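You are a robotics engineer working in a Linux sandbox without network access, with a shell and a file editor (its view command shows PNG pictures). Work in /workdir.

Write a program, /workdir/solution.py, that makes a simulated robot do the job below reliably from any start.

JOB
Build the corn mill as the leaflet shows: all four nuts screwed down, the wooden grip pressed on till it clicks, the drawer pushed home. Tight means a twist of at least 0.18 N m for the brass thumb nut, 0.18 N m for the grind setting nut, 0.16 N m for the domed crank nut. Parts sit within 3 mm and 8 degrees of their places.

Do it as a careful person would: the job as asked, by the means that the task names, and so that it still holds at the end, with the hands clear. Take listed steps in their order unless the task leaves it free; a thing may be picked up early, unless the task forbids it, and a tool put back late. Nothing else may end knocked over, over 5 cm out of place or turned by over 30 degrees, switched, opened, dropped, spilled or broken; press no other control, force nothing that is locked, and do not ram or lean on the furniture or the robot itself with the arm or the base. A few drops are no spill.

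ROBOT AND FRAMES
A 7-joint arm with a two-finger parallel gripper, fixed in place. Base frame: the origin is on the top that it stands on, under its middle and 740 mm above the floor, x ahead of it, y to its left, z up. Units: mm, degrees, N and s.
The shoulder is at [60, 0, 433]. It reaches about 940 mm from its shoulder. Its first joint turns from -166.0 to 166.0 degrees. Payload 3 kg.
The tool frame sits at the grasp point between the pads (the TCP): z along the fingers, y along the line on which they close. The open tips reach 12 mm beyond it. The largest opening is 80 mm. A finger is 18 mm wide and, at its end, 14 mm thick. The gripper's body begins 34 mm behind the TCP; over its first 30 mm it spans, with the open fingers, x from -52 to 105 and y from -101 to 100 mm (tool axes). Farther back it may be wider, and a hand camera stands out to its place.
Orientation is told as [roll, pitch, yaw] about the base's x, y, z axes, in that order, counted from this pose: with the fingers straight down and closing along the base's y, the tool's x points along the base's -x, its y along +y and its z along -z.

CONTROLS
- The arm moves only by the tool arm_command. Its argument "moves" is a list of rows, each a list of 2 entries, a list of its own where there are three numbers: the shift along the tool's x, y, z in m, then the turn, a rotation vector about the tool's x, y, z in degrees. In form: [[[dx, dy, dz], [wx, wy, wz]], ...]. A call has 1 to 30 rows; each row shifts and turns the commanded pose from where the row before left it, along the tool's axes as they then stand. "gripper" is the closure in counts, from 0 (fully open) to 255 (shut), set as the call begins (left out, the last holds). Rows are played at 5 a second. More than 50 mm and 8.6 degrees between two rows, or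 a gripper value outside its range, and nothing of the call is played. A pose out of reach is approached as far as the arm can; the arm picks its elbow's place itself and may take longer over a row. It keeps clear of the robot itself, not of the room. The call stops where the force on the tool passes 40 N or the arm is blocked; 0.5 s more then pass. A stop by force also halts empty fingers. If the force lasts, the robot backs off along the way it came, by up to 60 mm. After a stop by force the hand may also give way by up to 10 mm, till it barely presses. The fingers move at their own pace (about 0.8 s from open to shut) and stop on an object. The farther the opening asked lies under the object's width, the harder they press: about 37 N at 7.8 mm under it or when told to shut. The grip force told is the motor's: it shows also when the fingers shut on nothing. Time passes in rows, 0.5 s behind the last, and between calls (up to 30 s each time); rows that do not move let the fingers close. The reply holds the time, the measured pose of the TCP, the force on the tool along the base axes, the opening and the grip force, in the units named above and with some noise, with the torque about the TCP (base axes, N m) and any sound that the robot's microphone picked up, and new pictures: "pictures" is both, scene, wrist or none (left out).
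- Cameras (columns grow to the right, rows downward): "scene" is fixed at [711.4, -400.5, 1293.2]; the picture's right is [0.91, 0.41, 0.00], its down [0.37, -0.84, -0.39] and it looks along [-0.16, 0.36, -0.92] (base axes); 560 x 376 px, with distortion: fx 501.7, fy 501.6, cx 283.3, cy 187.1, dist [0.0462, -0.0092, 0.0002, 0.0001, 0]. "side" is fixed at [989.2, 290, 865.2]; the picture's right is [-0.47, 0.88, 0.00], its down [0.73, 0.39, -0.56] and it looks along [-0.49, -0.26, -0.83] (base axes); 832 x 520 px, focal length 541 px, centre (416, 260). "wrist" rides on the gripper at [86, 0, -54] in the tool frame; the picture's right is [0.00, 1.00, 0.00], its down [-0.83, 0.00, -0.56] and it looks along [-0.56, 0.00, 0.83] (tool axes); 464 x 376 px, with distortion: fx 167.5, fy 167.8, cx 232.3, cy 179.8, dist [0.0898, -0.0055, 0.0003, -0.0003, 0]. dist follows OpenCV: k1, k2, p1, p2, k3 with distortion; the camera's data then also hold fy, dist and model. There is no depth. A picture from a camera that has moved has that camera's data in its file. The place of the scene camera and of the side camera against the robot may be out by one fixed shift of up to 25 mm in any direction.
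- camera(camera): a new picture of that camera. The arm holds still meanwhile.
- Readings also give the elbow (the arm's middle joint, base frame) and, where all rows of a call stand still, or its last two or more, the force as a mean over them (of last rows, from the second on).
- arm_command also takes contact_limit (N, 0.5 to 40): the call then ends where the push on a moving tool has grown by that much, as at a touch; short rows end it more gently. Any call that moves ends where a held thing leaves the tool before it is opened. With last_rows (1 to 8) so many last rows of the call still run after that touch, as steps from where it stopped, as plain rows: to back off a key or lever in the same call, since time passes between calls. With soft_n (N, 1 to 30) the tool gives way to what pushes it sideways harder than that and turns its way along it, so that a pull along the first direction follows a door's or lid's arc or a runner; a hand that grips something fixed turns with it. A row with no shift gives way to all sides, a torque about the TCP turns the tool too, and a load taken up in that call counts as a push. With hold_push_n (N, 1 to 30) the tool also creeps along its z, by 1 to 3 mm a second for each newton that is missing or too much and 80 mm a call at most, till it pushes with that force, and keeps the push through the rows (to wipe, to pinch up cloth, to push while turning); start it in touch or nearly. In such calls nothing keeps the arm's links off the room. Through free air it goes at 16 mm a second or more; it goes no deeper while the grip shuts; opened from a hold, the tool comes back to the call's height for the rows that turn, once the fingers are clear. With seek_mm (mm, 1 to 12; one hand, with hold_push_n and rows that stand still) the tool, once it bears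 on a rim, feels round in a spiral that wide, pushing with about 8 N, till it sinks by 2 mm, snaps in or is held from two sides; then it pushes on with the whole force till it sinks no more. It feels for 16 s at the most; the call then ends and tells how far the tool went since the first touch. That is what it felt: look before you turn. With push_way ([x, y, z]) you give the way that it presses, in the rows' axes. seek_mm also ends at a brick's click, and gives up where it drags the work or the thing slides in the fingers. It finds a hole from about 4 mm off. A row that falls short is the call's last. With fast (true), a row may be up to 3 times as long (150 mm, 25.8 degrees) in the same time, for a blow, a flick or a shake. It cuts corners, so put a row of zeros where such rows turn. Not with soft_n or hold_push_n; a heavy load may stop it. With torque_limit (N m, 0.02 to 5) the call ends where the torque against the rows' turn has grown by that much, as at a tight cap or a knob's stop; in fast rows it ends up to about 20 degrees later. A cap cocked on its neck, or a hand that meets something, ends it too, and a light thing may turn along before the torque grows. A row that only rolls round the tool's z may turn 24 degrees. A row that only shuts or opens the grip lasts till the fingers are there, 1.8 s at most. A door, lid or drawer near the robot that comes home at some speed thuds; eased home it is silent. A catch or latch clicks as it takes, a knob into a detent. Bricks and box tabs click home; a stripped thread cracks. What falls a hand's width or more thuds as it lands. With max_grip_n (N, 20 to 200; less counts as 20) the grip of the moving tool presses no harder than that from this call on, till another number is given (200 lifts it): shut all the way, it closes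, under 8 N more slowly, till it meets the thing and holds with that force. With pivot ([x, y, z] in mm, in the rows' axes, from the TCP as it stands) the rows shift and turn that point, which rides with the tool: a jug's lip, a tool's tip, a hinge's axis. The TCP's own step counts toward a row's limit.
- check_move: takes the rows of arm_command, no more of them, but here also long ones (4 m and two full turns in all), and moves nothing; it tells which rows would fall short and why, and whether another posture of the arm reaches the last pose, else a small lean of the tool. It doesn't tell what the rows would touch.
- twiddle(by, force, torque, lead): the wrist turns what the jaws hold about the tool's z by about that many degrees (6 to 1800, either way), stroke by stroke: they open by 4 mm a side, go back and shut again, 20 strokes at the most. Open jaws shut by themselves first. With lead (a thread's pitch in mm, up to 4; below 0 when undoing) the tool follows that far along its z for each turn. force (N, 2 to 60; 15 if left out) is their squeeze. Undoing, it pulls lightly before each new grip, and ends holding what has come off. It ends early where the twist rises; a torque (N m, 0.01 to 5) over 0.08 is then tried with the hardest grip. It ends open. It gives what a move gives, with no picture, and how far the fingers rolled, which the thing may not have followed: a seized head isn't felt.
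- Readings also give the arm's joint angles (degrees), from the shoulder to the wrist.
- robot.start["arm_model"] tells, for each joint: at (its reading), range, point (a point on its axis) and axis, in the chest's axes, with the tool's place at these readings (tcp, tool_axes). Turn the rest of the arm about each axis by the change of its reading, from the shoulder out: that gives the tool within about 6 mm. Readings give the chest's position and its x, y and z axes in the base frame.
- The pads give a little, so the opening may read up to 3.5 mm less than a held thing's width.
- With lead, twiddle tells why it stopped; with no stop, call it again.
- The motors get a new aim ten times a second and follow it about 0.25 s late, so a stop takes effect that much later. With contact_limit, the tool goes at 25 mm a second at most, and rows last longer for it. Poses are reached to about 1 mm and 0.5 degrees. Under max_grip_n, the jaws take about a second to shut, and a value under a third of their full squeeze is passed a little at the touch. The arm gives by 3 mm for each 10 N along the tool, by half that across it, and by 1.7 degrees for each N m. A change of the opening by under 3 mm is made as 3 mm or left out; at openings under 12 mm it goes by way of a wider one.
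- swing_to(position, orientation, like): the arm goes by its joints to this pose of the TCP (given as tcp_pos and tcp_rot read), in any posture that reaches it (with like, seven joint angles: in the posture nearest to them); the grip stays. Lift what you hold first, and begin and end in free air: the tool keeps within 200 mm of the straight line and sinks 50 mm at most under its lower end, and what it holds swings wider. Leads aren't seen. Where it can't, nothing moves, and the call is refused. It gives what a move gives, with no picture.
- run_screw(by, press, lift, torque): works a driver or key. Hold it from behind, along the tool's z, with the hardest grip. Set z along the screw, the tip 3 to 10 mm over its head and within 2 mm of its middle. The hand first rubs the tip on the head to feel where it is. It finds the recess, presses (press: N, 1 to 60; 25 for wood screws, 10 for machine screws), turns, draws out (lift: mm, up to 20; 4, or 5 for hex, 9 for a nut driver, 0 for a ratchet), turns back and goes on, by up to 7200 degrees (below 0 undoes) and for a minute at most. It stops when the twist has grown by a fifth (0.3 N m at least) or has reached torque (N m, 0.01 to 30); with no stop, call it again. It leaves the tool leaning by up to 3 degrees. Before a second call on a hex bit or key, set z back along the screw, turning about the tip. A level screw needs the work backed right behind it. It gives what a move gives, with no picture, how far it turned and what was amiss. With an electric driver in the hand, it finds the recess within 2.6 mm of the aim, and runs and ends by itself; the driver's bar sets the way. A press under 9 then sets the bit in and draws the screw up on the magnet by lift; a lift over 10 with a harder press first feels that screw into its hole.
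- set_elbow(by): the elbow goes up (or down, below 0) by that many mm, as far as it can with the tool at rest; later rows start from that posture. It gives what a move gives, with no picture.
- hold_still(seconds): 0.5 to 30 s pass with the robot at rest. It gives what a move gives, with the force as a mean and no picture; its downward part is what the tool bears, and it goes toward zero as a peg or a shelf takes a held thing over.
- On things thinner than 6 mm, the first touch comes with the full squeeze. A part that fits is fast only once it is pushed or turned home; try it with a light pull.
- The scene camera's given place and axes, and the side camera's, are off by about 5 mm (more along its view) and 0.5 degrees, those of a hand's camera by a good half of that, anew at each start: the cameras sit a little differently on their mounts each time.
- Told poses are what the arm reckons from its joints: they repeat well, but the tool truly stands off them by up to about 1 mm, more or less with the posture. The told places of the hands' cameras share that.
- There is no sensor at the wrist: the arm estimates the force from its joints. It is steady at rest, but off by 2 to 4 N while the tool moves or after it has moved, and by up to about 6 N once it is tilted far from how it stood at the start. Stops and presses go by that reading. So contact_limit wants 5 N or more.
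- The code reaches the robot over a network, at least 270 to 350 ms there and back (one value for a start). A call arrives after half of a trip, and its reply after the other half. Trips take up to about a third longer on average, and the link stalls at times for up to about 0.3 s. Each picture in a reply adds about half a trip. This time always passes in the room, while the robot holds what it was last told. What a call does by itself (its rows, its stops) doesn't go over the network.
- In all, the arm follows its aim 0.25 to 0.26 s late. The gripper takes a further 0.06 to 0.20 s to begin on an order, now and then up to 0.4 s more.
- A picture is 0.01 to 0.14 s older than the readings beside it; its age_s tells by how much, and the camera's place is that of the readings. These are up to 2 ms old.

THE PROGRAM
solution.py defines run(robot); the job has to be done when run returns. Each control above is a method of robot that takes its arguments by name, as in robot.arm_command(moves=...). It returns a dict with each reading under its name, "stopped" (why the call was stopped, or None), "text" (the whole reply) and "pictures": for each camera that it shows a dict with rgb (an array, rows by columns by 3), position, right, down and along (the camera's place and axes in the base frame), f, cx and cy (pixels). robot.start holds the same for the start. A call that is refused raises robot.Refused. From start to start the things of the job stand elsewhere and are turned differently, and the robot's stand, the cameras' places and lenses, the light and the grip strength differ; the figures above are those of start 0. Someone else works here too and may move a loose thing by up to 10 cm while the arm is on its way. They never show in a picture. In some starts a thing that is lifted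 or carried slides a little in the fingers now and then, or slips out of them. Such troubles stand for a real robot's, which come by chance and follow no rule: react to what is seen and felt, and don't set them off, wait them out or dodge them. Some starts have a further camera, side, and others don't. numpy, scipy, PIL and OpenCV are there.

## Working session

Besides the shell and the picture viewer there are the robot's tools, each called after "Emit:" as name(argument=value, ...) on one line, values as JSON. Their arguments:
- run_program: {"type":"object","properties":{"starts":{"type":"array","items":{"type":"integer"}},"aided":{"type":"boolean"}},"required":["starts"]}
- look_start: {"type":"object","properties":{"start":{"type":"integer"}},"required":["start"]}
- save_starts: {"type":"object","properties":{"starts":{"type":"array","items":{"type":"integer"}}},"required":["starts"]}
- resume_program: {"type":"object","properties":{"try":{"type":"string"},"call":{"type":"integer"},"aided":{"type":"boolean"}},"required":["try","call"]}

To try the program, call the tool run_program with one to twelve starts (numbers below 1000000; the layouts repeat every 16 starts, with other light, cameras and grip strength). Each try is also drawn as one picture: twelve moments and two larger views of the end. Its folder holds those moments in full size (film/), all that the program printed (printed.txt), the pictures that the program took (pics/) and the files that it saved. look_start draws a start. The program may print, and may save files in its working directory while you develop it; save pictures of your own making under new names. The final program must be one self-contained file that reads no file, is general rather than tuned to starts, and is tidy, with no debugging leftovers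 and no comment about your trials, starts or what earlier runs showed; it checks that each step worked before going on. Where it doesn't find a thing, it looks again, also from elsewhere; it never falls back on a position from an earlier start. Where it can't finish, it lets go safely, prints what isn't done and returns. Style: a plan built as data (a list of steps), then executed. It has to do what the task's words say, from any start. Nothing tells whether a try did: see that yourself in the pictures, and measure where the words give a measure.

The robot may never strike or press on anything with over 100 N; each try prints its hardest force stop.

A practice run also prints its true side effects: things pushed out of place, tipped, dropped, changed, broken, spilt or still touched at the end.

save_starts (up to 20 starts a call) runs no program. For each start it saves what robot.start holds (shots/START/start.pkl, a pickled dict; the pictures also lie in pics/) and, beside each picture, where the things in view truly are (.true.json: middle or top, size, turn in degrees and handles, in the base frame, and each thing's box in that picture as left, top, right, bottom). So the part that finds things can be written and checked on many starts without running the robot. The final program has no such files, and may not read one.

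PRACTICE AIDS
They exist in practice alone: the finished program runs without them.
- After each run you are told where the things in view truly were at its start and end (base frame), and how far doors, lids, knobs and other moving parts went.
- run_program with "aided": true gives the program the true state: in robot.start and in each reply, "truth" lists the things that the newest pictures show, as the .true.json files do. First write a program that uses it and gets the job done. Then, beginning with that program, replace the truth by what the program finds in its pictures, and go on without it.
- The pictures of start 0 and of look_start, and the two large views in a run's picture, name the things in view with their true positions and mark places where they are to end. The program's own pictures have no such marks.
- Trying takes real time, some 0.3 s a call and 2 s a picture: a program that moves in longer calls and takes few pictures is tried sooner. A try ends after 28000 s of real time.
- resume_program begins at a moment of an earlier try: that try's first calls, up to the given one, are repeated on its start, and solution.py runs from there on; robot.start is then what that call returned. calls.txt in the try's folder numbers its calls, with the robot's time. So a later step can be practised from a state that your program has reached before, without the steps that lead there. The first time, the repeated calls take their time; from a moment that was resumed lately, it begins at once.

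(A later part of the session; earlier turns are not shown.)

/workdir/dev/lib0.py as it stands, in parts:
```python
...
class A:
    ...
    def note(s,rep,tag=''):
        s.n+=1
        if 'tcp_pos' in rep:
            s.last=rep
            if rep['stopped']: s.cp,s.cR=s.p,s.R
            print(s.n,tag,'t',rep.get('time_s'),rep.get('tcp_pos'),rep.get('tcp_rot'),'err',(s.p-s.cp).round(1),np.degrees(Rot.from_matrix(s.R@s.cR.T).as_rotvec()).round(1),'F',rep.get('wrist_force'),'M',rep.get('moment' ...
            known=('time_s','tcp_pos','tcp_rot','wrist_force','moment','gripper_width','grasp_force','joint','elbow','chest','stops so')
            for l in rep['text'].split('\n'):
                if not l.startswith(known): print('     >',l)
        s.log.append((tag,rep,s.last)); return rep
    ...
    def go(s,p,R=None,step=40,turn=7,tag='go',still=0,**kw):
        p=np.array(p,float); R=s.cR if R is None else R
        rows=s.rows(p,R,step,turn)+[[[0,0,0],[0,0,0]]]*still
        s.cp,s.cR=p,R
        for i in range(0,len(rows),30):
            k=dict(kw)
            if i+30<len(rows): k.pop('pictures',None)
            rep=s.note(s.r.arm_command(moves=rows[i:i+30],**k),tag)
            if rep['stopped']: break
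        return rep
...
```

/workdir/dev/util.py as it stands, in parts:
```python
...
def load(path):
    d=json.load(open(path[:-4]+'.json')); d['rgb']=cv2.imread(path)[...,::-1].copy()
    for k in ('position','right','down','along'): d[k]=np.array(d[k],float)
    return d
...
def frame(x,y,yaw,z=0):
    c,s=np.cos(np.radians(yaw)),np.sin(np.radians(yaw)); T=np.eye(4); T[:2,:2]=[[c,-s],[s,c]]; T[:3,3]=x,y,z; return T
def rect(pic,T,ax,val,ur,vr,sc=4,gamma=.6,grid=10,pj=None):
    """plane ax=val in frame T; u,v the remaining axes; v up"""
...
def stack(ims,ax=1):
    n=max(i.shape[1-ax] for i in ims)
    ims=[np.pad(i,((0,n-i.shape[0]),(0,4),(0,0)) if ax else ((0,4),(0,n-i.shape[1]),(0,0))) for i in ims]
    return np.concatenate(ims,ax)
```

View /workdir/dev/t.png

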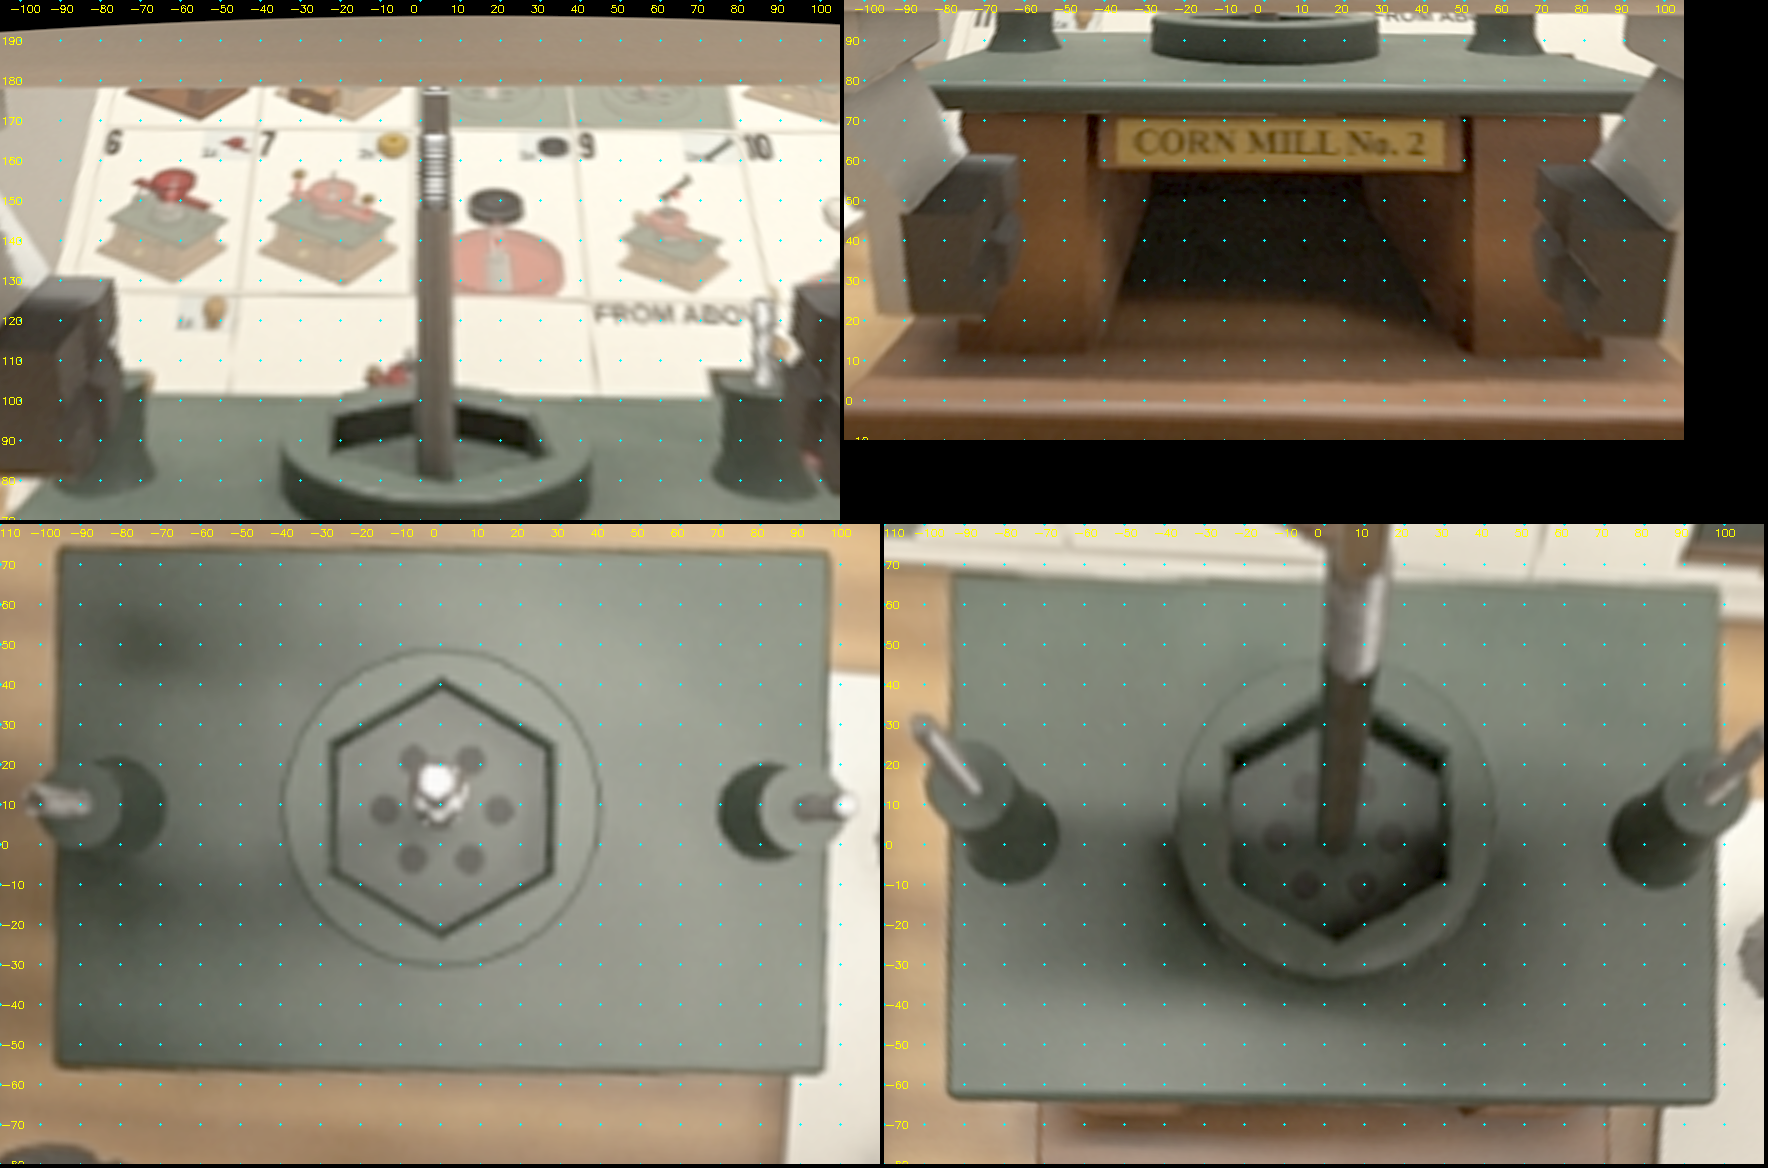

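```bash
cd /workdir; mkdir -p src; cat > src/a_core.py <<'E'
import cv2
import numpy as np
from scipy.spatial import ConvexHull
from scipy.spatial.transform import Rotation

# ---------------------------------------------------------------- poses (4 x 4 matrices, mm and degrees)

DOWN = np.diag([-1.0, 1.0, -1.0, 1.0])


def pose(x=0.0, y=0.0, z=0.0, yaw=0.0, pitch=0.0, roll=0.0):
    matrix = np.eye(4)
    matrix[:3, :3] = Rotation.from_euler("xyz", [roll, pitch, yaw], degrees=True).as_matrix()
    matrix[:3, 3] = x, y, z
    return matrix


def twist(vector):
    """The pose of a shift (first three numbers) and a rotation vector (last three)."""
    matrix = np.eye(4)
    matrix[:3, :3] = Rotation.from_rotvec(vector[3:], degrees=True).as_matrix()
    matrix[:3, 3] = vector[:3]
    return matrix


def untwist(matrix):
    return np.r_[matrix[:3, 3], Rotation.from_matrix(matrix[:3, :3]).as_rotvec(degrees=True)]


def inverse(matrix):
    return np.linalg.inv(matrix)


def apply(matrix, points):
    return np.asarray(points, float) @ matrix[:3, :3].T + matrix[:3, 3]


def heading(matrix):
    return np.degrees(np.arctan2(matrix[1, 0], matrix[0, 0]))


def lean(matrix):
    return np.degrees(np.arccos(np.clip(matrix[2, 2], -1, 1)))


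def wrap(angle, period=360.0):
    return (angle + period / 2) % period - period / 2


def unit(vector):
    return vector / (np.linalg.norm(vector, axis=-1, keepdims=True) + 1e-9)


# ---------------------------------------------------------------- outline models

def rectangle(x0, x1, y0, y1):
    return [(x0, y0), (x1, y0), (x1, y1), (x0, y1)]


def regular(sides, radius, phase=0.0, at=(0.0, 0.0)):
    angles = np.radians(phase + np.arange(sides) * 360.0 / sides)
    return np.c_[np.cos(angles), np.sin(angles)] * radius + at


class Shape:
    """A thing's creases and round flanks, with the convex solids that can hide them."""

    def __init__(self, spacing=2.0):
        self.spacing = spacing
        self.points, self.tangents = np.zeros((0, 3)), np.zeros((0, 3))
        self.flanks, self.solids = [], []

    def add(self, points, tangents):
        self.points = np.vstack([self.points, points])
        self.tangents = np.vstack([self.tangents, np.broadcast_to(tangents, np.shape(points))])
        return self

    def shares(self, length):
        count = max(2, int(length / self.spacing + 0.37))
        return ((np.arange(count) + 0.5) / count)[:, None]

    def line(self, a, b):
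        a, b = np.array(a, float), np.array(b, float)
        return self.add(a + self.shares(np.linalg.norm(b - a)) * (b - a), unit(b - a))

    def loop(self, corners, z):
        for a, b in zip(corners, np.roll(corners, -1, axis=0)):
            self.line((*a, z), (*b, z))
        return self

    def circle(self, radius, z, at=(0.0, 0.0)):
        angle = 2 * np.pi * self.shares(max(2 * np.pi * radius, 12 * self.spacing))
        cos, sin = np.cos(angle), np.sin(angle)
        return self.add(np.c_[at[0] + radius * cos, at[1] + radius * sin, 0 * cos + z], np.c_[-sin, cos, 0 * cos])

    def solid(self, corners):
        planes = ConvexHull(corners).equations
        self.solids.append(planes[np.unique(planes.round(4), axis=0, return_index=True)[1]])
        return self

    def block(self, corners, z0, z1):
        return self.solid([(*corner, z) for corner in corners for z in (z0, z1)])

    def prism(self, corners, z0, z1):
        for corner in corners:
            self.line((*corner, z0), (*corner, z1))
        return self.loop(corners, z0).loop(corners, z1).block(corners, z0, z1)

    def lathe(self, profile, at=(0.0, 0.0), rims=(0, -1)):
        """A turned form, from (radius, z) pairs going up; rims lists the pairs that show as creases."""
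        for (r0, z0), (r1, z1) in zip(profile, profile[1:]):
            self.flanks.append((at, r0, z0, r1, z1))
            self.solid([(*c, z) for r, z in ((r0, z0), (r1, z1)) for c in regular(14, r, 0, at)])
        for index in rims:
            self.circle(*profile[index], at)
        return self

    def edges(self, eye):
        """The creases, and the flanks' contours as seen from the eye."""
        points, tangents = [self.points], [self.tangents]
        for at, r0, z0, r1, z1 in self.flanks:
            towards = eye[:2] - at
            cosine = (r0 + (r1 - r0) * (eye[2] - z0) / (z1 - z0)) / (np.linalg.norm(towards) + 1e-9)
            for side in (-1, 1) if abs(cosine) < 0.97 else ():
                angle = np.arctan2(towards[1], towards[0]) + side * np.arccos(cosine)
                a, b = (np.array([at[0] + r * np.cos(angle), at[1] + r * np.sin(angle), z])
                        for r, z in ((r0, z0), (r1, z1)))
                points.append(a + self.shares(np.hypot(r1 - r0, z1 - z0)) * (b - a))
                tangents.append(np.broadcast_to(unit(b - a), points[-1].shape))
        return np.vstack(points), np.vstack(tangents)

    def hides(self, points, eye, margin=-0.25):
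        """Which of the points lie behind one of the solids, grown by the margin."""
        hidden = np.zeros(len(points), bool)
        for planes in self.solids:
            start = points @ planes[:, :3].T + planes[:, 3] - margin
            end = eye @ planes[:, :3].T + planes[:, 3] - margin
            crossing = start / np.where(np.abs(start - end) < 1e-9, 1e-9, start - end)
            enter = np.where(start > 0, np.where(end > 0, 2.0, crossing), 0.0).max(axis=1)
            leave = np.where((start <= 0) & (end > 0), crossing, 1.0).min(axis=1)
            hidden |= enter < leave
        return hidden


# ---------------------------------------------------------------- pictures

class View:
    """A picture with its camera; a hand camera's view also knows where the tool stood."""

    def __init__(self, picture, tool=None, opening=None):
        self.rgb = np.asarray(picture["rgb"])
        self.image = cv2.GaussianBlur(self.rgb.astype(np.float32), (0, 0), 0.6)
        axes = np.array([picture["right"], picture["down"], picture["along"]], float).T
        self.told = np.eye(4)
        self.told[:3, :3] = Rotation.from_matrix(axes).as_matrix()
        self.told[:3, 3] = picture["position"]
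        self.focal = np.array([picture["f"], picture.get("fy", picture["f"])])
        self.centre = np.array([picture["cx"], picture["cy"]])
        self.dist = np.array(picture.get("dist", np.zeros(5)), float)
        self.tool, self.opening = tool, opening
        self.camera = self.told

    def correct(self, mount):
        self.camera = self.told @ mount
        return self

    def pixels(self, local):
        """The pixels of points given in the camera's own axes."""
        depth = np.maximum(local[..., 2], 1.0)
        x, y = np.clip(local[..., 0] / depth, -2, 2), np.clip(local[..., 1] / depth, -2, 2)
        k1, k2, p1, p2, k3 = self.dist
        r2 = x * x + y * y
        gain = 1 + r2 * (k1 + r2 * (k2 + r2 * k3))
        bent = np.stack([x * gain + 2 * p1 * x * y + p2 * (r2 + 2 * x * x),
                         y * gain + p1 * (r2 + 2 * y * y) + 2 * p2 * x * y], axis=-1)
        return bent * self.focal + self.centre

    def project(self, points):
        return self.pixels(apply(inverse(self.camera), points))

    def inside(self, pixels, border=3):
        height, width = self.rgb.shape[:2]
        return ((pixels >= border) & (pixels <= (width - 1 - border, height - 1 - border))).all(axis=-1)

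    def sample(self, pixels, image=None):
        pixels = pixels.astype(np.float32)
        return cv2.remap(self.image if image is None else image, pixels[..., 0], pixels[..., 1],
                         cv2.INTER_CUBIC, borderMode=cv2.BORDER_REPLICATE)

    def outline(self, shape, place, others=()):
        """The shape's visible edge points (in its own axes), their pixels and their normals."""
        eye = self.camera[:3, 3]
        own_eye = apply(inverse(place), eye)
        points, tangents = shape.edges(own_eye)
        world = apply(place, points)
        pixels = self.project(world)
        along = self.project(apply(place, points + 0.5 * tangents)) - pixels
        keep = self.inside(pixels) & ~shape.hides(points, own_eye)
        keep &= (world - eye) @ self.camera[:3, 2] > 20
        if self.tool is not None:
            others = [*others, (hand_cover(round(self.opening)), self.tool)]
        for other, there in others:
            back = inverse(there)
            keep &= ~other.hides(apply(back, world), apply(back, eye), 0.8)
        return np.flatnonzero(keep), points[keep], pixels[keep], unit(along[keep]) @ [[0, 1], [-1, 0]]

    def find_edges(self, pixels, normals, reach):
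        """How far along each normal the nearest clear edge lies, and how clear it is (0 to 1)."""
        steps = np.arange(-np.ceil(2 * reach) - 2, np.ceil(2 * reach) + 2.5) / 2
        profile = self.sample(pixels[:, None] + steps[:, None] * normals[:, None])
        slope = np.linalg.norm(profile[:, 2:] - profile[:, :-2], axis=2)
        before, middle, after = slope[:, :-2], slope[:, 1:-1], slope[:, 2:]
        peaks = (middle >= before) & (middle > after)
        merit = peaks * np.sqrt(middle) * np.exp(-(steps[2:-2] / reach) ** 2)
        rows, best = np.arange(len(pixels)), merit.argmax(axis=1)
        before, middle, after = before[rows, best], middle[rows, best], after[rows, best]
        offset = steps[2:-2][best] + 0.25 * (before - after) / np.minimum(before - 2 * middle + after, -1e-6)
        found = peaks[rows, best]
        return np.where(found, offset, 0.0), found * middle ** 2 / (middle ** 2 + 8.0 ** 2)
E
cat > src/b_hand.py <<'E'


def hand_cover(opening, cache={}):
    """What of the hand can come into its own camera's view, in the tool's axes."""
    if opening not in cache:
        shape = Shape()
        shape.block(rectangle(-32, 32, -104, 104), -90, -37)
        for side in (-1, 1):
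            def ring(z, inner, outer, half):
                return [(x, side * (opening / 2 + y), z) for x in (-half, half) for y in (inner, outer)]
            shape.solid(ring(12.5, -1, 14.5, 9.5) + ring(-10, -1, 18, 9.5))
            shape.solid(ring(-6, 2, 18, 9.5) + ring(-40, 6, 28, 11))
        cache[opening] = shape
    return cache[opening]
E
cat >> dev/util.py <<'E'
exec(open('/workdir/src/a_core.py').read()); exec(open('/workdir/src/b_hand.py').read())
def toolpose(rep): 
    r,p,y=rep['tcp_rot']; return pose(*rep['tcp_pos'],y,p,r)@DOWN
def logviews(run,tags=None,upto=999):
    L=pickle.load(open(f'/workdir/runs/{run}/log.pkl','rb')); out=[]; last=None
    for i,e in enumerate(L[:upto]):
        t,r=e[:2]
        if 'tcp_pos' in r: last=r
        if r.get('pictures') and 'wrist' in r['pictures'] and (tags is None or t in tags):
            v=View(r['pictures']['wrist'],toolpose(last),last['gripper_width']); v.i=i; v.tag=t; out.append(v)
    return out
def overlay(v,items,box=None,sc=4,gamma=.7,pad=12):
    pts=[v.outline(s,T,*o)[2] for s,T,*o in items]; al=np.vstack(pts)
    if box is None:
        if not len(al): return np.zeros((20,20,3),np.uint8)
        box=[max(0,int(al[:,0].min())-pad),max(0,int(al[:,1].min())-pad),int(al[:,0].max())+pad,int(al[:,1].max())+pad]
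    x0,y0,x1,y1=box
    c=cv2.resize(v.rgb[y0:y1,x0:x1,::-1],None,fx=sc,fy=sc,interpolation=cv2.INTER_CUBIC)
    c=(255*(c/255.)**gamma).astype(np.uint8).copy()
    for p in al: cv2.circle(c,(int((p[0]-x0+.5)*sc*16-8),int((p[1]-y0+.5)*sc*16-8)),14,(255,0,255),-1,cv2.LINE_AA,4)
    return c
def bundle(views,build,params,free,T,mount,reaches,fitT=(0,1,2,5),fitM=range(6),intool=False,verbose=True):
    """joint fit of dims, place, mount. T in world (or tool)"""
    params=dict(params); fitT=list(fitT); fitM=list(fitM)
    for reach in reaches:
        sh=build(params); shs=[build({**params,k:params[k]+1e-3}) for k in free]
        J=[];r=[];W=[]
        for v in views:
            v.correct(mount); Tw=v.tool@T if intool else T
            idx,pts,pix,nrm=v.outline(sh,Tw)
            if not len(idx): continue
            off,w=v.find_edges(pix,nrm,reach); eye=apply(inverse(Tw),v.camera[:3,3]); cols=[]
            M=inverse(v.camera)@Tw
            for s in shs:
                e=s.edges(eye)[0]
                cols.append(((v.pixels(apply(M,e[idx]))-pix)*nrm).sum(1)/1e-3 if len(e)==len(sh.edges(eye)[0]) else 0*off)
            for k in fitT: cols.append(((v.pixels(apply(M@twist(np.eye(6)[k]*1e-3),pts))-pix)*nrm).sum(1)/1e-3)
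            for k in fitM: cols.append(((v.pixels(apply(twist(-np.eye(6)[k]*1e-3)@M,pts))-pix)*nrm).sum(1)/1e-3)
            J.append(np.array(cols).T); r.append(off); W.append(w)
        J,r,W=np.vstack(J),np.hstack(r),np.hstack(W); d=np.zeros(J.shape[1])
        for it in range(5):
            w=W/(1+((r-J@d)/(0.25*reach))**2)**2
            H=J.T@(J*w[:,None])+np.eye(len(d))*0.3; d=np.linalg.solve(H,J.T@(w*r))
        for k,x in zip(free,d): params[k]+=x
        a=np.zeros(6); a[fitT]=d[len(free):len(free)+len(fitT)]; T=T@twist(a)
        a=np.zeros(6); a[fitM]=d[len(free)+len(fitT):]; mount=mount@twist(a)
    sd=np.sqrt(np.diag(np.linalg.inv(H)))*0.4
    if verbose:
        print('n',len(r),'rms',np.sqrt((w*r*r).sum()/w.sum()).round(3),'inl',((abs(r)<.7)*W).mean().round(2),'T',T[:3,3].round(2),round(heading(T),2),'lean',lean(T).round(2),'mount',untwist(mount).round(2))
        print(' '.join(f'{k}={params[k]:.2f}({s:.2f})' for k,s in zip(free,sd)))
    for v in views: v.correct(mount)
    return params,T,mount
E
cat > dev/fit_body.py <<'E'
from util import *
def build(p):
    g=type('G',(),p); s=Shape(2.5)
    s.prism(rectangle(-g.px,g.px,-g.pyf,g.pyb),g.pz0,g.pz1)
    s.prism(rectangle(-g.bx,g.bx,-g.byf,g.byb),0,g.bz)
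    s.prism(rectangle(-g.cx,g.cx,-g.cyf,g.cyb),g.bz,g.pz0)
    s.line((-g.sx,-g.cyf,g.bz),(-g.sx,-g.cyf,g.sz)).line((g.sx,-g.cyf,g.bz),(g.sx,-g.cyf,g.sz)).line((-g.sx,-g.cyf,g.sz),(g.sx,-g.cyf,g.sz))
    s.lathe([(g.rr,g.pz1),(g.rr,g.rz)]); s.loop(regular(6,g.hex/3**.5,30),g.rz)
    s.spacing=1.5
    for x in(-g.st,g.st):
        s.lathe([(g.r0,g.pz1),(g.r1,g.pm),(g.r1,g.ph)],(x,0)); s.lathe([(g.rs,g.ph),(g.rs,g.sh)],(x,0),rims=(-1,))
    s.lathe([(g.sp,g.rz),(g.sp,g.z1)],rims=(-1,)); s.prism(regular(4,g.sq/2**.5,45),g.z1,g.z2); s.lathe([(g.rt,g.z2),(g.rt,g.z3)],rims=(-1,))
    return s
p=dict(px=98,pyf=66,pyb=66,pz0=73,pz1=79,bx=100,byf=85,byb=75,bz=12,cx=80,cyf=62,cyb=60,sx=47,sz=57,rr=39.5,rz=88,hex=54,st=83,r0=12,r1=10,pm=92,ph=103,rs=3,sh=125,sp=4.5,z1=166,sq=7,z2=177,rt=3,z3=192.5)
if __name__=='__main__':
    V=logviews('004_start5',['body'])
    T=pose(574,-125,0,-177)@pose(0,5,0); M=np.eye(4)
    p,T,M=bundle(V[:12],build,p,[],T,M,[8,8,6,6,4,4],fitT=(0,1,5))
    p,T,M=bundle(V,build,p,['px','pyf','pyb','pz1','rr','rz','hex','st','bx','byf','byb'],T,M,[4,4,3,3,2,2],fitT=(0,1,5))
    p,T,M=bundle(V,build,p,list(p),T,M,[3,3,2,2,2,1.5,1.5,1.5],fitT=(0,1,5))
    pickle.dump((p,T,M),open('/workdir/dev/body5.pkl','wb'))
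    sh=build(p)
    cv2.imwrite('/workdir/dev/t.png',stack([stack([overlay(V[i],[(sh,T)],sc=3.4) for i in (1,5)]),stack([overlay(V[i],[(sh,T)],sc=3.4) for i in (12,13)])],0))
E
cd dev; time python3 fit_body.py
```

```text
n 13499 rms 0.482 inl 0.55 T [ 574.53 -129.86    0.  ] -178.3 lean 0.0 mount [ 4.01 -1.16  2.16 -0.23 -0.41  0.68]

n 17404 rms 0.299 inl 0.58 T [ 574.62 -129.65    0.  ] -177.18 lean 0.0 mount [ 2.97 -0.72  0.99 -0.2   0.06 -0.34]
px=98.67(0.02) pyf=65.82(0.02) pyb=66.15(0.03) pz1=79.17(0.04) rr=38.92(0.02) rz=90.62(0.05) hex=55.47(0.05) st=82.85(0.02) bx=98.57(0.05) byf=85.14(0.03) byb=75.56(0.03)
n 17942 rms 0.217 inl 0.64 T [ 574.63 -129.69    0.  ] -177.09 lean 0.0 mount [ 2.94 -0.7   0.57 -0.32  0.11 -0.36]
px=98.33(0.02) pyf=65.83(0.03) pyb=65.93(0.02) pz0=77.41(0.11) pz1=80.16(0.09) bx=99.78(0.06) byf=84.78(0.03) byb=75.11(0.03) bz=10.36(0.09) cx=80.77(0.11) cyf=62.15(0.05) cyb=60.00(0.73) sx=45.43(0.10) sz=57.66(0.11) rr=39.29(0.02) rz=91.46(0.10) hex=55.45(0.06) st=83.22(0.02) r0=12.89(0.02) r1=9.95(0.02) pm=84.85(0.48) ph=103.59(0.10) rs=2.40(0.02) sh=125.11(0.12) sp=4.90(0.02) z1=166.95(0.14) sq=7.04(0.06) z2=176.53(0.14) rt=2.91(0.03) z3=191.10(0.13)
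real	0m8.797s
user	0m10.324s
sys	0m0.160s
```

View /workdir/dev/t.png

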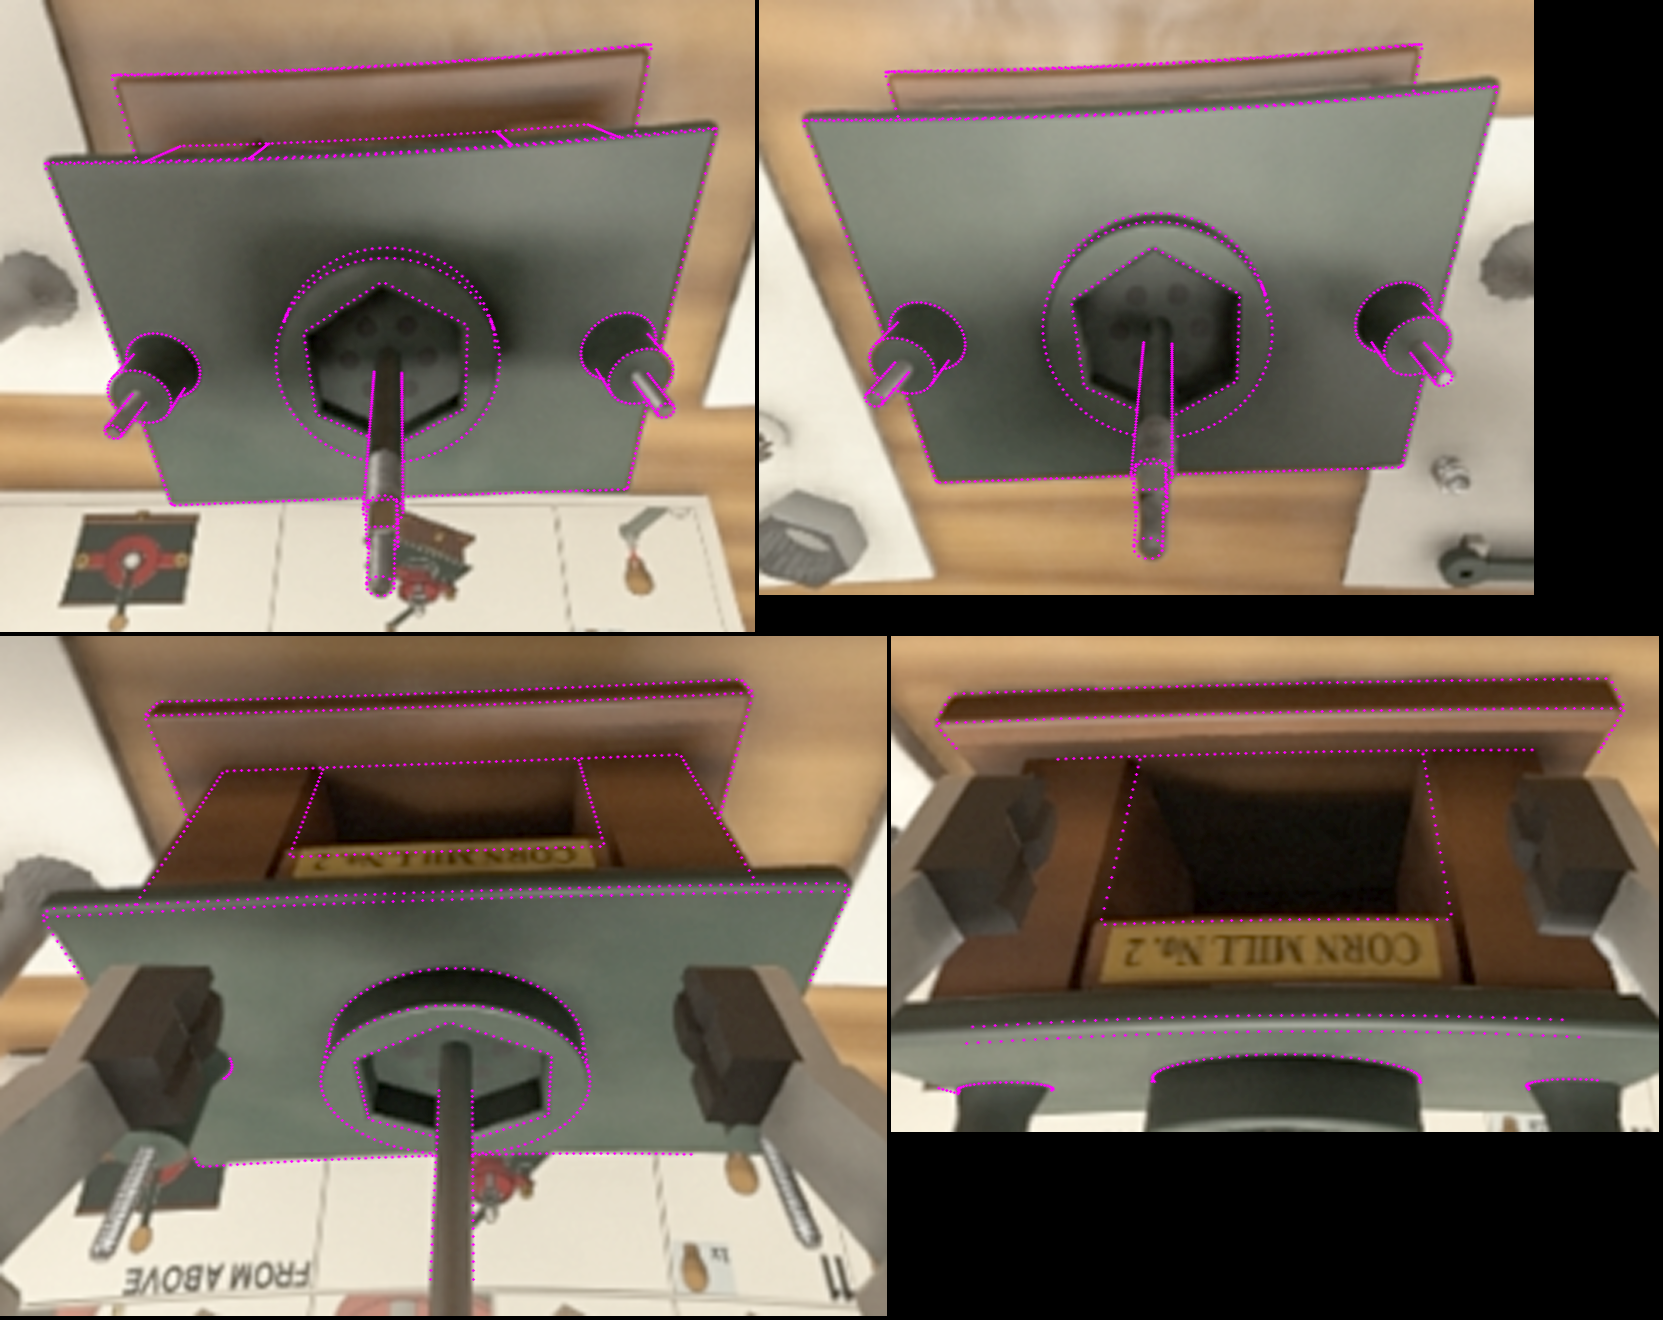

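```bash
cd /workdir/dev; cat > r1.py <<'E'
from util import *
p,T,M=pickle.load(open('body5.pkl','rb'))
V3=[v.correct(M) for v in logviews('003_start5')]; V4=[v.correct(M) for v in logviews('004_start5',upto=84)]
print([(k,v.i,v.camera[:3,3].round().tolist()) for k,v in enumerate(V3)])
print([(k,v.i,v.camera[:3,3].round().tolist()) for k,v in enumerate(V4) if k>11])
def R(v,T,*a,**k): return rect({'rgb':v.rgb},T,*a,pj=v.project,**k)
def side(v,x,y,ur,vr,sc=7):
    d=v.camera[:3,3]-[x,y,0]; yaw=np.degrees(np.arctan2(d[1],d[0]))+90
    return R(v,frame(x,y,yaw),1,0,ur,vr,sc=sc,grid=10)
a=[side(V4[13],412,-17,(-20,20),(0,45)),side(V3[14],412,-132,(-25,25),(-10,75),5),side(V4[12],342,-121,(-30,30),(-5,45)),side(V3[14],272,-121,(-20,20),(0,60)),side(V4[12],342,-16,(-20,20),(0,45)),side(V3[14],785,-40,(-20,20),(0,45))]
b=[R(V3[14],frame(859,-121,-177),1,0,(-10,105),(0,75),sc=5),R(V3[25],frame(859,-121,-177),2,20,(-105,105),(-55,55),sc=3.6),R(V3[26],frame(907,13,-177),2,50,(-60,60),(-80,80),sc=2.8)]
c=[R(V3[22],frame(339,49,180),2,30,(-70,70),(-20,20),sc=5),R(V3[19],frame(339,49,180),1,0,(-70,70),(0,55),sc=5),R(V3[24],frame(781,30,-177),2,32,(-35,35),(-35,35),sc=5)]
cv2.imwrite('t.png',stack([stack(a),stack(b),stack(c)],0))
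E
python3 r1.py
```

```text
[(0, 2, [699.0, -277.0, 272.0]), (1, 4, [629.0, -281.0, 270.0]), (2, 6, [555.0, -284.0, 268.0]), (3, 8, [478.0, -283.0, 268.0]), (4, 10, [404.0, -283.0, 268.0]), (5, 12, [404.0, -228.0, 233.0]), (6, 14, [478.0, -228.0, 234.0]), (7, 16, [553.0, -228.0, 232.0]), (8, 18, [629.0, -228.0, 234.0]), (9, 20, [703.0, -227.0, 234.0]), (10, 22, [703.0, -168.0, 233.0]), (11, 24, [553.0, -168.0, 233.0]), (12, 26, [424.0, -167.0, 233.0]), (13, 30, [577.0, -46.0, 275.0]), (14, 33, [578.0, 94.0, 173.0]), (15, 37, [572.0, -122.0, 310.0]), (16, 41, [374.0, -14.0, 160.0]), (17, 45, [374.0, -129.0, 184.0]), (18, 49, [304.0, -118.0, 161.0]), (19, 53, [233.0, -118.0, 171.0]), (20, 57, [304.0, -13.0, 160.0]), (21, 61, [347.0, 53.0, 174.0]), (22, 65, [255.0, 52.0, 175.0]), (23, 71, [700.0, -38.0, 142.0]), (24, 75, [696.0, 35.0, 143.0]), (25, 79, [758.0, -117.0, 183.0]), (26, 83, [778.0, -56.0, 257.0])]
[(12, 35, [577.0, 42.0, 182.0]), (13, 37, [577.0, 99.0, 107.0]), (14, 40, [657.0, -13.0, 217.0]), (15, 44, [497.0, -13.0, 217.0]), (16, 48, [415.0, 11.0, 182.0]), (17, 50, [325.0, -72.0, 163.0]), (18, 52, [409.0, -162.0, 183.0]), (19, 55, [345.0, 17.0, 162.0]), (20, 57, [255.0, -67.0, 163.0]), (21, 59, [339.0, -157.0, 163.0]), (22, 62, [253.0, -62.0, 220.0]), (23, 64, [254.0, -86.0, 220.0]), (24, 66, [254.0, -86.0, 220.0]), (25, 69, [552.0, -79.0, 221.0]), (26, 71, [452.0, -9.0, 221.0]), (27, 73, [381.0, -109.0, 220.0]), (28, 78, [594.0, -524.0, 219.0]), (29, 80, [493.0, -453.0, 220.0]), (30, 82, [423.0, -554.0, 219.0])]
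```

View /workdir/dev/t.png

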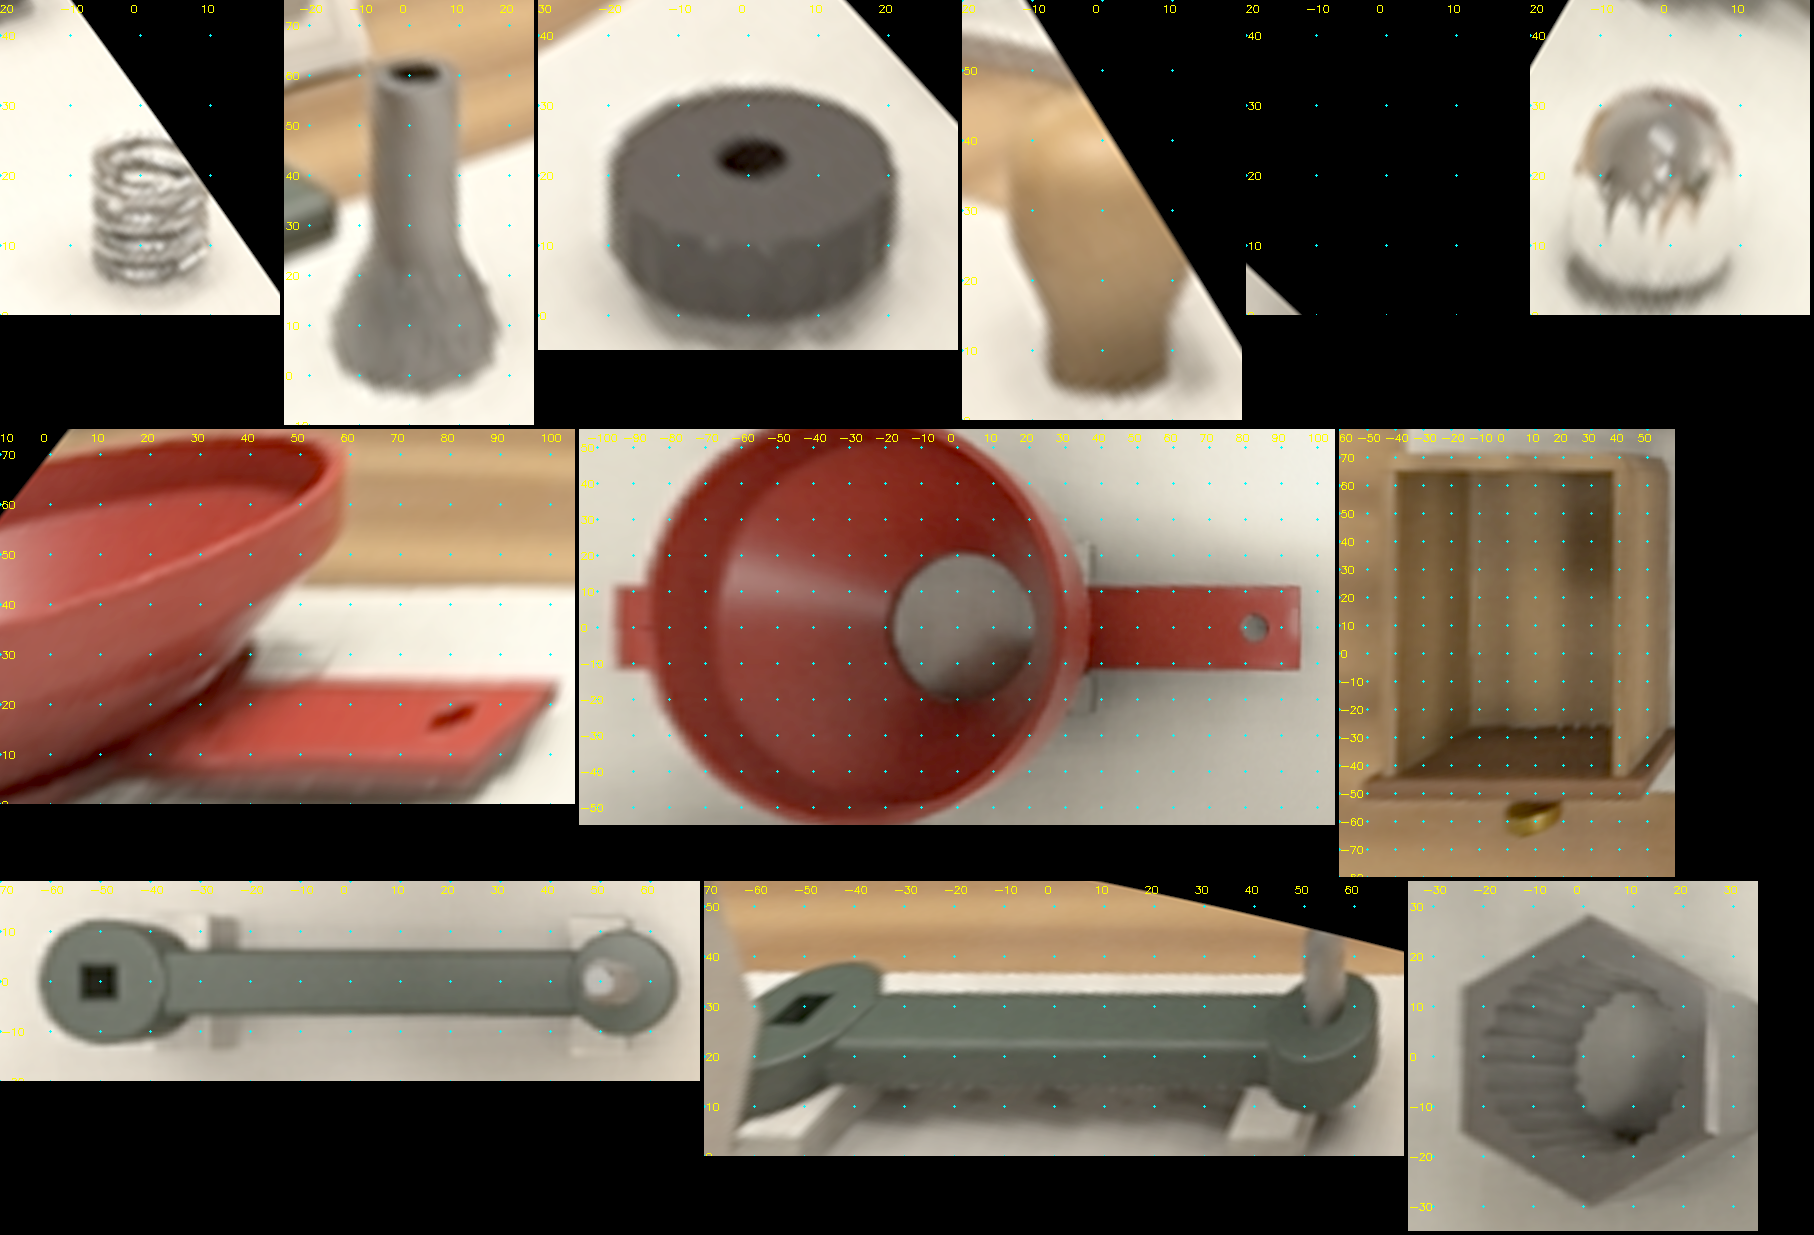

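```bash
cd /workdir/dev; cat > fit_parts.py <<'E'
from util import *
def G(p): return type('G',(),p)
def nut(p):
    g=G(p); return Shape(1.5).lathe([(g.r,0),(g.r,g.h)]).circle(g.hole,g.h)
def spring(p):
    g=G(p); return Shape(1.5).lathe([(g.r,0),(g.r,g.h)])
def cone(p):
    g=G(p); return Shape(1.5).lathe([(g.r0,0),(g.r1,g.z1),(g.r1,g.h)]).circle(g.hole,g.h)
def grip(p):
    g=G(p); return Shape(1.5).lathe([(g.a,0),(g.b,8),(g.c,16),(g.d,23),(g.e,29),(g.f,34),(g.g,37),(1,g.h)],rims=(0,))
def dome(p):
    g=G(p); return Shape(1.5).lathe([(g.a,0),(g.b,12),(g.c,17),(g.d,20.5),(1,g.h)],rims=(0,))
def ring(p):
    g=G(p); return Shape(2).prism(regular(6,g.af/3**.5,30),0,g.h).circle(g.r,g.h)
def crank(p):
    g=G(p); s=Shape(1.5).lathe([(g.r,0),(g.r,g.h)]).loop(regular(4,g.sq/2**.5,45),g.h)
    s.prism(rectangle(11,g.L-8,-g.w,g.w),g.z0,g.z1).lathe([(g.r2,g.y0),(g.r2,g.y1)],(g.L,0)).lathe([(g.rp,g.y1),(g.rp,g.hp)],(g.L,0),rims=(-1,))
    return s
def hopper(p):
    g=G(p); s=Shape(2).lathe([(g.r0,g.t+1),(g.R,g.z1),(g.R,g.h)],rims=(1,2)).circle(g.Ri,g.h)
    for k in(-1,1):
        s.prism(rectangle(k*31,k*g.L,-g.w,g.w),0,g.t).circle(g.hole,g.t,(k*g.st,0))
    return s
def drawer(p):
    g=G(p); s=Shape(2.5).prism(rectangle(-g.w,g.w,0,g.L),0,g.h).loop(rectangle(-g.wi,g.wi,0,g.Li),g.h).prism(rectangle(-g.W,g.W,-g.t,0),0,g.H)
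    return s
def tf(x,y,z,yaw): return pose(x,y,z,yaw)
SPEC=dict(
 thumb=(nut,dict(r=13,h=16,hole=3),tf(342,-16,8,180)),
 grind=(nut,dict(r=21,h=15,hole=5),tf(342,-121,8,180)),
 spring=(spring,dict(r=9,h=16),tf(412,-17,8,180)),
 cone=(cone,dict(r0=17,r1=8.5,z1=20,h=54,hole=5),tf(412,-132,8,180)),
 grip=(grip,dict(a=8.5,b=8.5,c=12,d=14,e=13.5,f=10.5,g=6,h=38.5),tf(272,-121,8,180)),
 dome=(dome,dict(a=12,b=12,c=10,d=6.5,h=22.5),tf(785,-40,8,180)),
 ring=(ring,dict(af=52,h=24,r=20),tf(781,30,8,-177)),
 crank=(crank,dict(r=13,h=12,sq=7.5,L=105,w=6.5,z0=2,z1=10,r2=10.5,y0=0,y1=11,rp=3.5,hp=28),tf(339,49,18,180)@pose(-51.5)),
 hopper=(hopper,dict(r0=22,R=46,z1=32,h=42,Ri=43,L=96,w=11.5,t=5,hole=4,st=83),tf(859,-121,14,-177)),
 drawer=(drawer,dict(w=44,L=114,h=42,wi=39,Li=109,W=50,t=7,H=46),tf(907,13,8,-177)@pose(0,-43)))
if __name__=='__main__':
    _,_,M=pickle.load(open('body5.pkl','rb'))
    V3=logviews('003_start5'); V4=logviews('004_start5',upto=75); ims=[]; out={}
    for n,(b,p,T) in SPEC.items():
        V=[v.correct(M) for v in (V3[13:19] if n=='grip' else V3[13:])+V4 if np.linalg.norm(v.told[:3,3]-T[:3,3])<(330 if n in('hopper','drawer','ring','dome') else 230)]
        V=[v for v in V if len(v.outline(b(p),T)[0])>20]
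        print(n,len(V)); ft=(0,1,5) if n in('ring','crank','hopper','drawer') else (0,1)
        p,T,_=bundle(V,b,p,[],T,M,[3,3,2],fitT=ft,fitM=[],verbose=False)
        p,T,_=bundle(V,b,p,list(p),T,M,[2.5,2,2,2,1.5,1.5,1.5],fitT=ft,fitM=[]); out[n]=p,T
        V.sort(key=lambda v:np.linalg.norm(v.told[:3,3]-T[:3,3]))
        o=[overlay(v,[(b(p),T)],sc=3 if n in('hopper','drawer','crank') else 4,pad=6) for v in V[:2 if n in('hopper','drawer','crank') else 1]]
        ims.append(stack(o))
    pickle.dump(out,open('parts5.pkl','wb'))
    F=logviews('004_start5',['fingers']); f=[overlay(v,[(hand_cover(round(v.opening)),v.tool)],box=(170,210,300,300),sc=4) for v in F[1:]]
    cv2.imwrite('t.png',stack([stack(ims[:7]),stack([ims[7],*f]),stack(ims[8:])],0))
E
sed -i 's/pts=\[v.outline(s,T,\*o)\[2\] for s,T,\*o in items\]/pts=[v.outline(s,T,*o)[2] if len(s.points) else np.zeros((0,2)) for s,T,*o in items]/' util.py; time python3 fit_parts.py
```

```text
thumb 12
n 1245 rms 0.256 inl 0.56 T [342.19 -15.7    8.  ] 180.0 lean 0.0 mount [ 2.94 -0.7   0.57 -0.32  0.11 -0.36]
r=12.02(0.02) h=16.34(0.06) hole=3.11(0.05)
grind 11
n 1723 rms 0.241 inl 0.57 T [ 342.15 -120.39    8.  ] 180.0 lean 0.0 mount [ 2.94 -0.7   0.57 -0.32  0.11 -0.36]
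r=20.17(0.02) h=15.24(0.04) hole=5.02(0.04)
spring 14
n 959 rms 0.279 inl 0.59 T [412.63 -15.71   8.  ] 180.0 lean 0.0 mount [ 2.94 -0.7   0.57 -0.32  0.11 -0.36]
r=8.08(0.02) h=14.97(0.07)
cone 11
n 1650 rms 0.236 inl 0.58 T [ 412.05 -130.39    8.  ] 180.0 lean 0.0 mount [ 2.94 -0.7   0.57 -0.32  0.11 -0.36]
r0=16.62(0.73) r1=9.11(0.02) z1=23.47(0.26) h=54.12(0.04) hole=5.34(0.03)
grip 5
n 231 rms 0.202 inl 0.52 T [ 272.43 -119.96    8.  ] 180.0 lean 0.0 mount [ 2.94 -0.7   0.57 -0.32  0.11 -0.36]
a=8.80(0.08) b=8.30(0.20) c=12.26(0.14) d=14.33(0.13) e=14.18(0.15) f=9.29(0.49) g=5.73(0.72) h=38.50(0.73)
dome 8
n 394 rms 0.261 inl 0.46 T [785.49 -39.56   8.  ] 180.0 lean 0.0 mount [ 2.94 -0.7   0.57 -0.32  0.11 -0.36]
a=11.97(0.06) b=11.53(0.11) c=9.37(0.17) d=7.25(0.24) h=22.50(0.73)
ring 7
n 1020 rms 0.223 inl 0.51 T [781.61  30.86   8.  ] -176.61 lean 0.0 mount [ 2.94 -0.7   0.57 -0.32  0.11 -0.36]
af=52.33(0.05) h=21.62(0.07) r=19.24(0.05)
crank 6
n 1665 rms 0.18 inl 0.64 T [389.69  49.18  18.  ] 179.91 lean 0.0 mount [ 2.94 -0.7   0.57 -0.32  0.11 -0.36]
r=12.72(0.03) h=11.51(0.08) sq=7.19(0.13) L=104.30(0.07) w=6.87(0.02) z0=1.19(0.12) z1=9.80(0.06) r2=11.02(0.04) y0=1.00(0.29) y1=8.51(0.18) rp=4.10(0.04) hp=25.81(0.17)
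hopper 5
n 2253 rms 0.196 inl 0.66 T [ 859.68 -120.91   14.  ] -177.07 lean 0.0 mount [ 2.94 -0.7   0.57 -0.32  0.11 -0.36]
r0=21.88(0.30) R=45.83(0.03) z1=28.44(0.08) h=41.76(0.04) Ri=43.43(0.04) L=95.99(0.06) w=11.92(0.03) t=4.48(0.05) hole=3.60(0.06) st=83.10(0.10)
drawer 4
n 1785 rms 0.202 inl 0.69 T [905.03  57.8    8.  ] -176.9 lean 0.0 mount [ 2.94 -0.7   0.57 -0.32  0.11 -0.36]
w=43.56(0.07) L=116.05(0.07) h=43.00(0.04) wi=38.91(0.07) Li=110.13(0.08) W=48.56(0.11) t=8.02(0.07) H=43.75(0.06)
real	0m2.706s
user	0m2.706s
sys	0m0.204s
```

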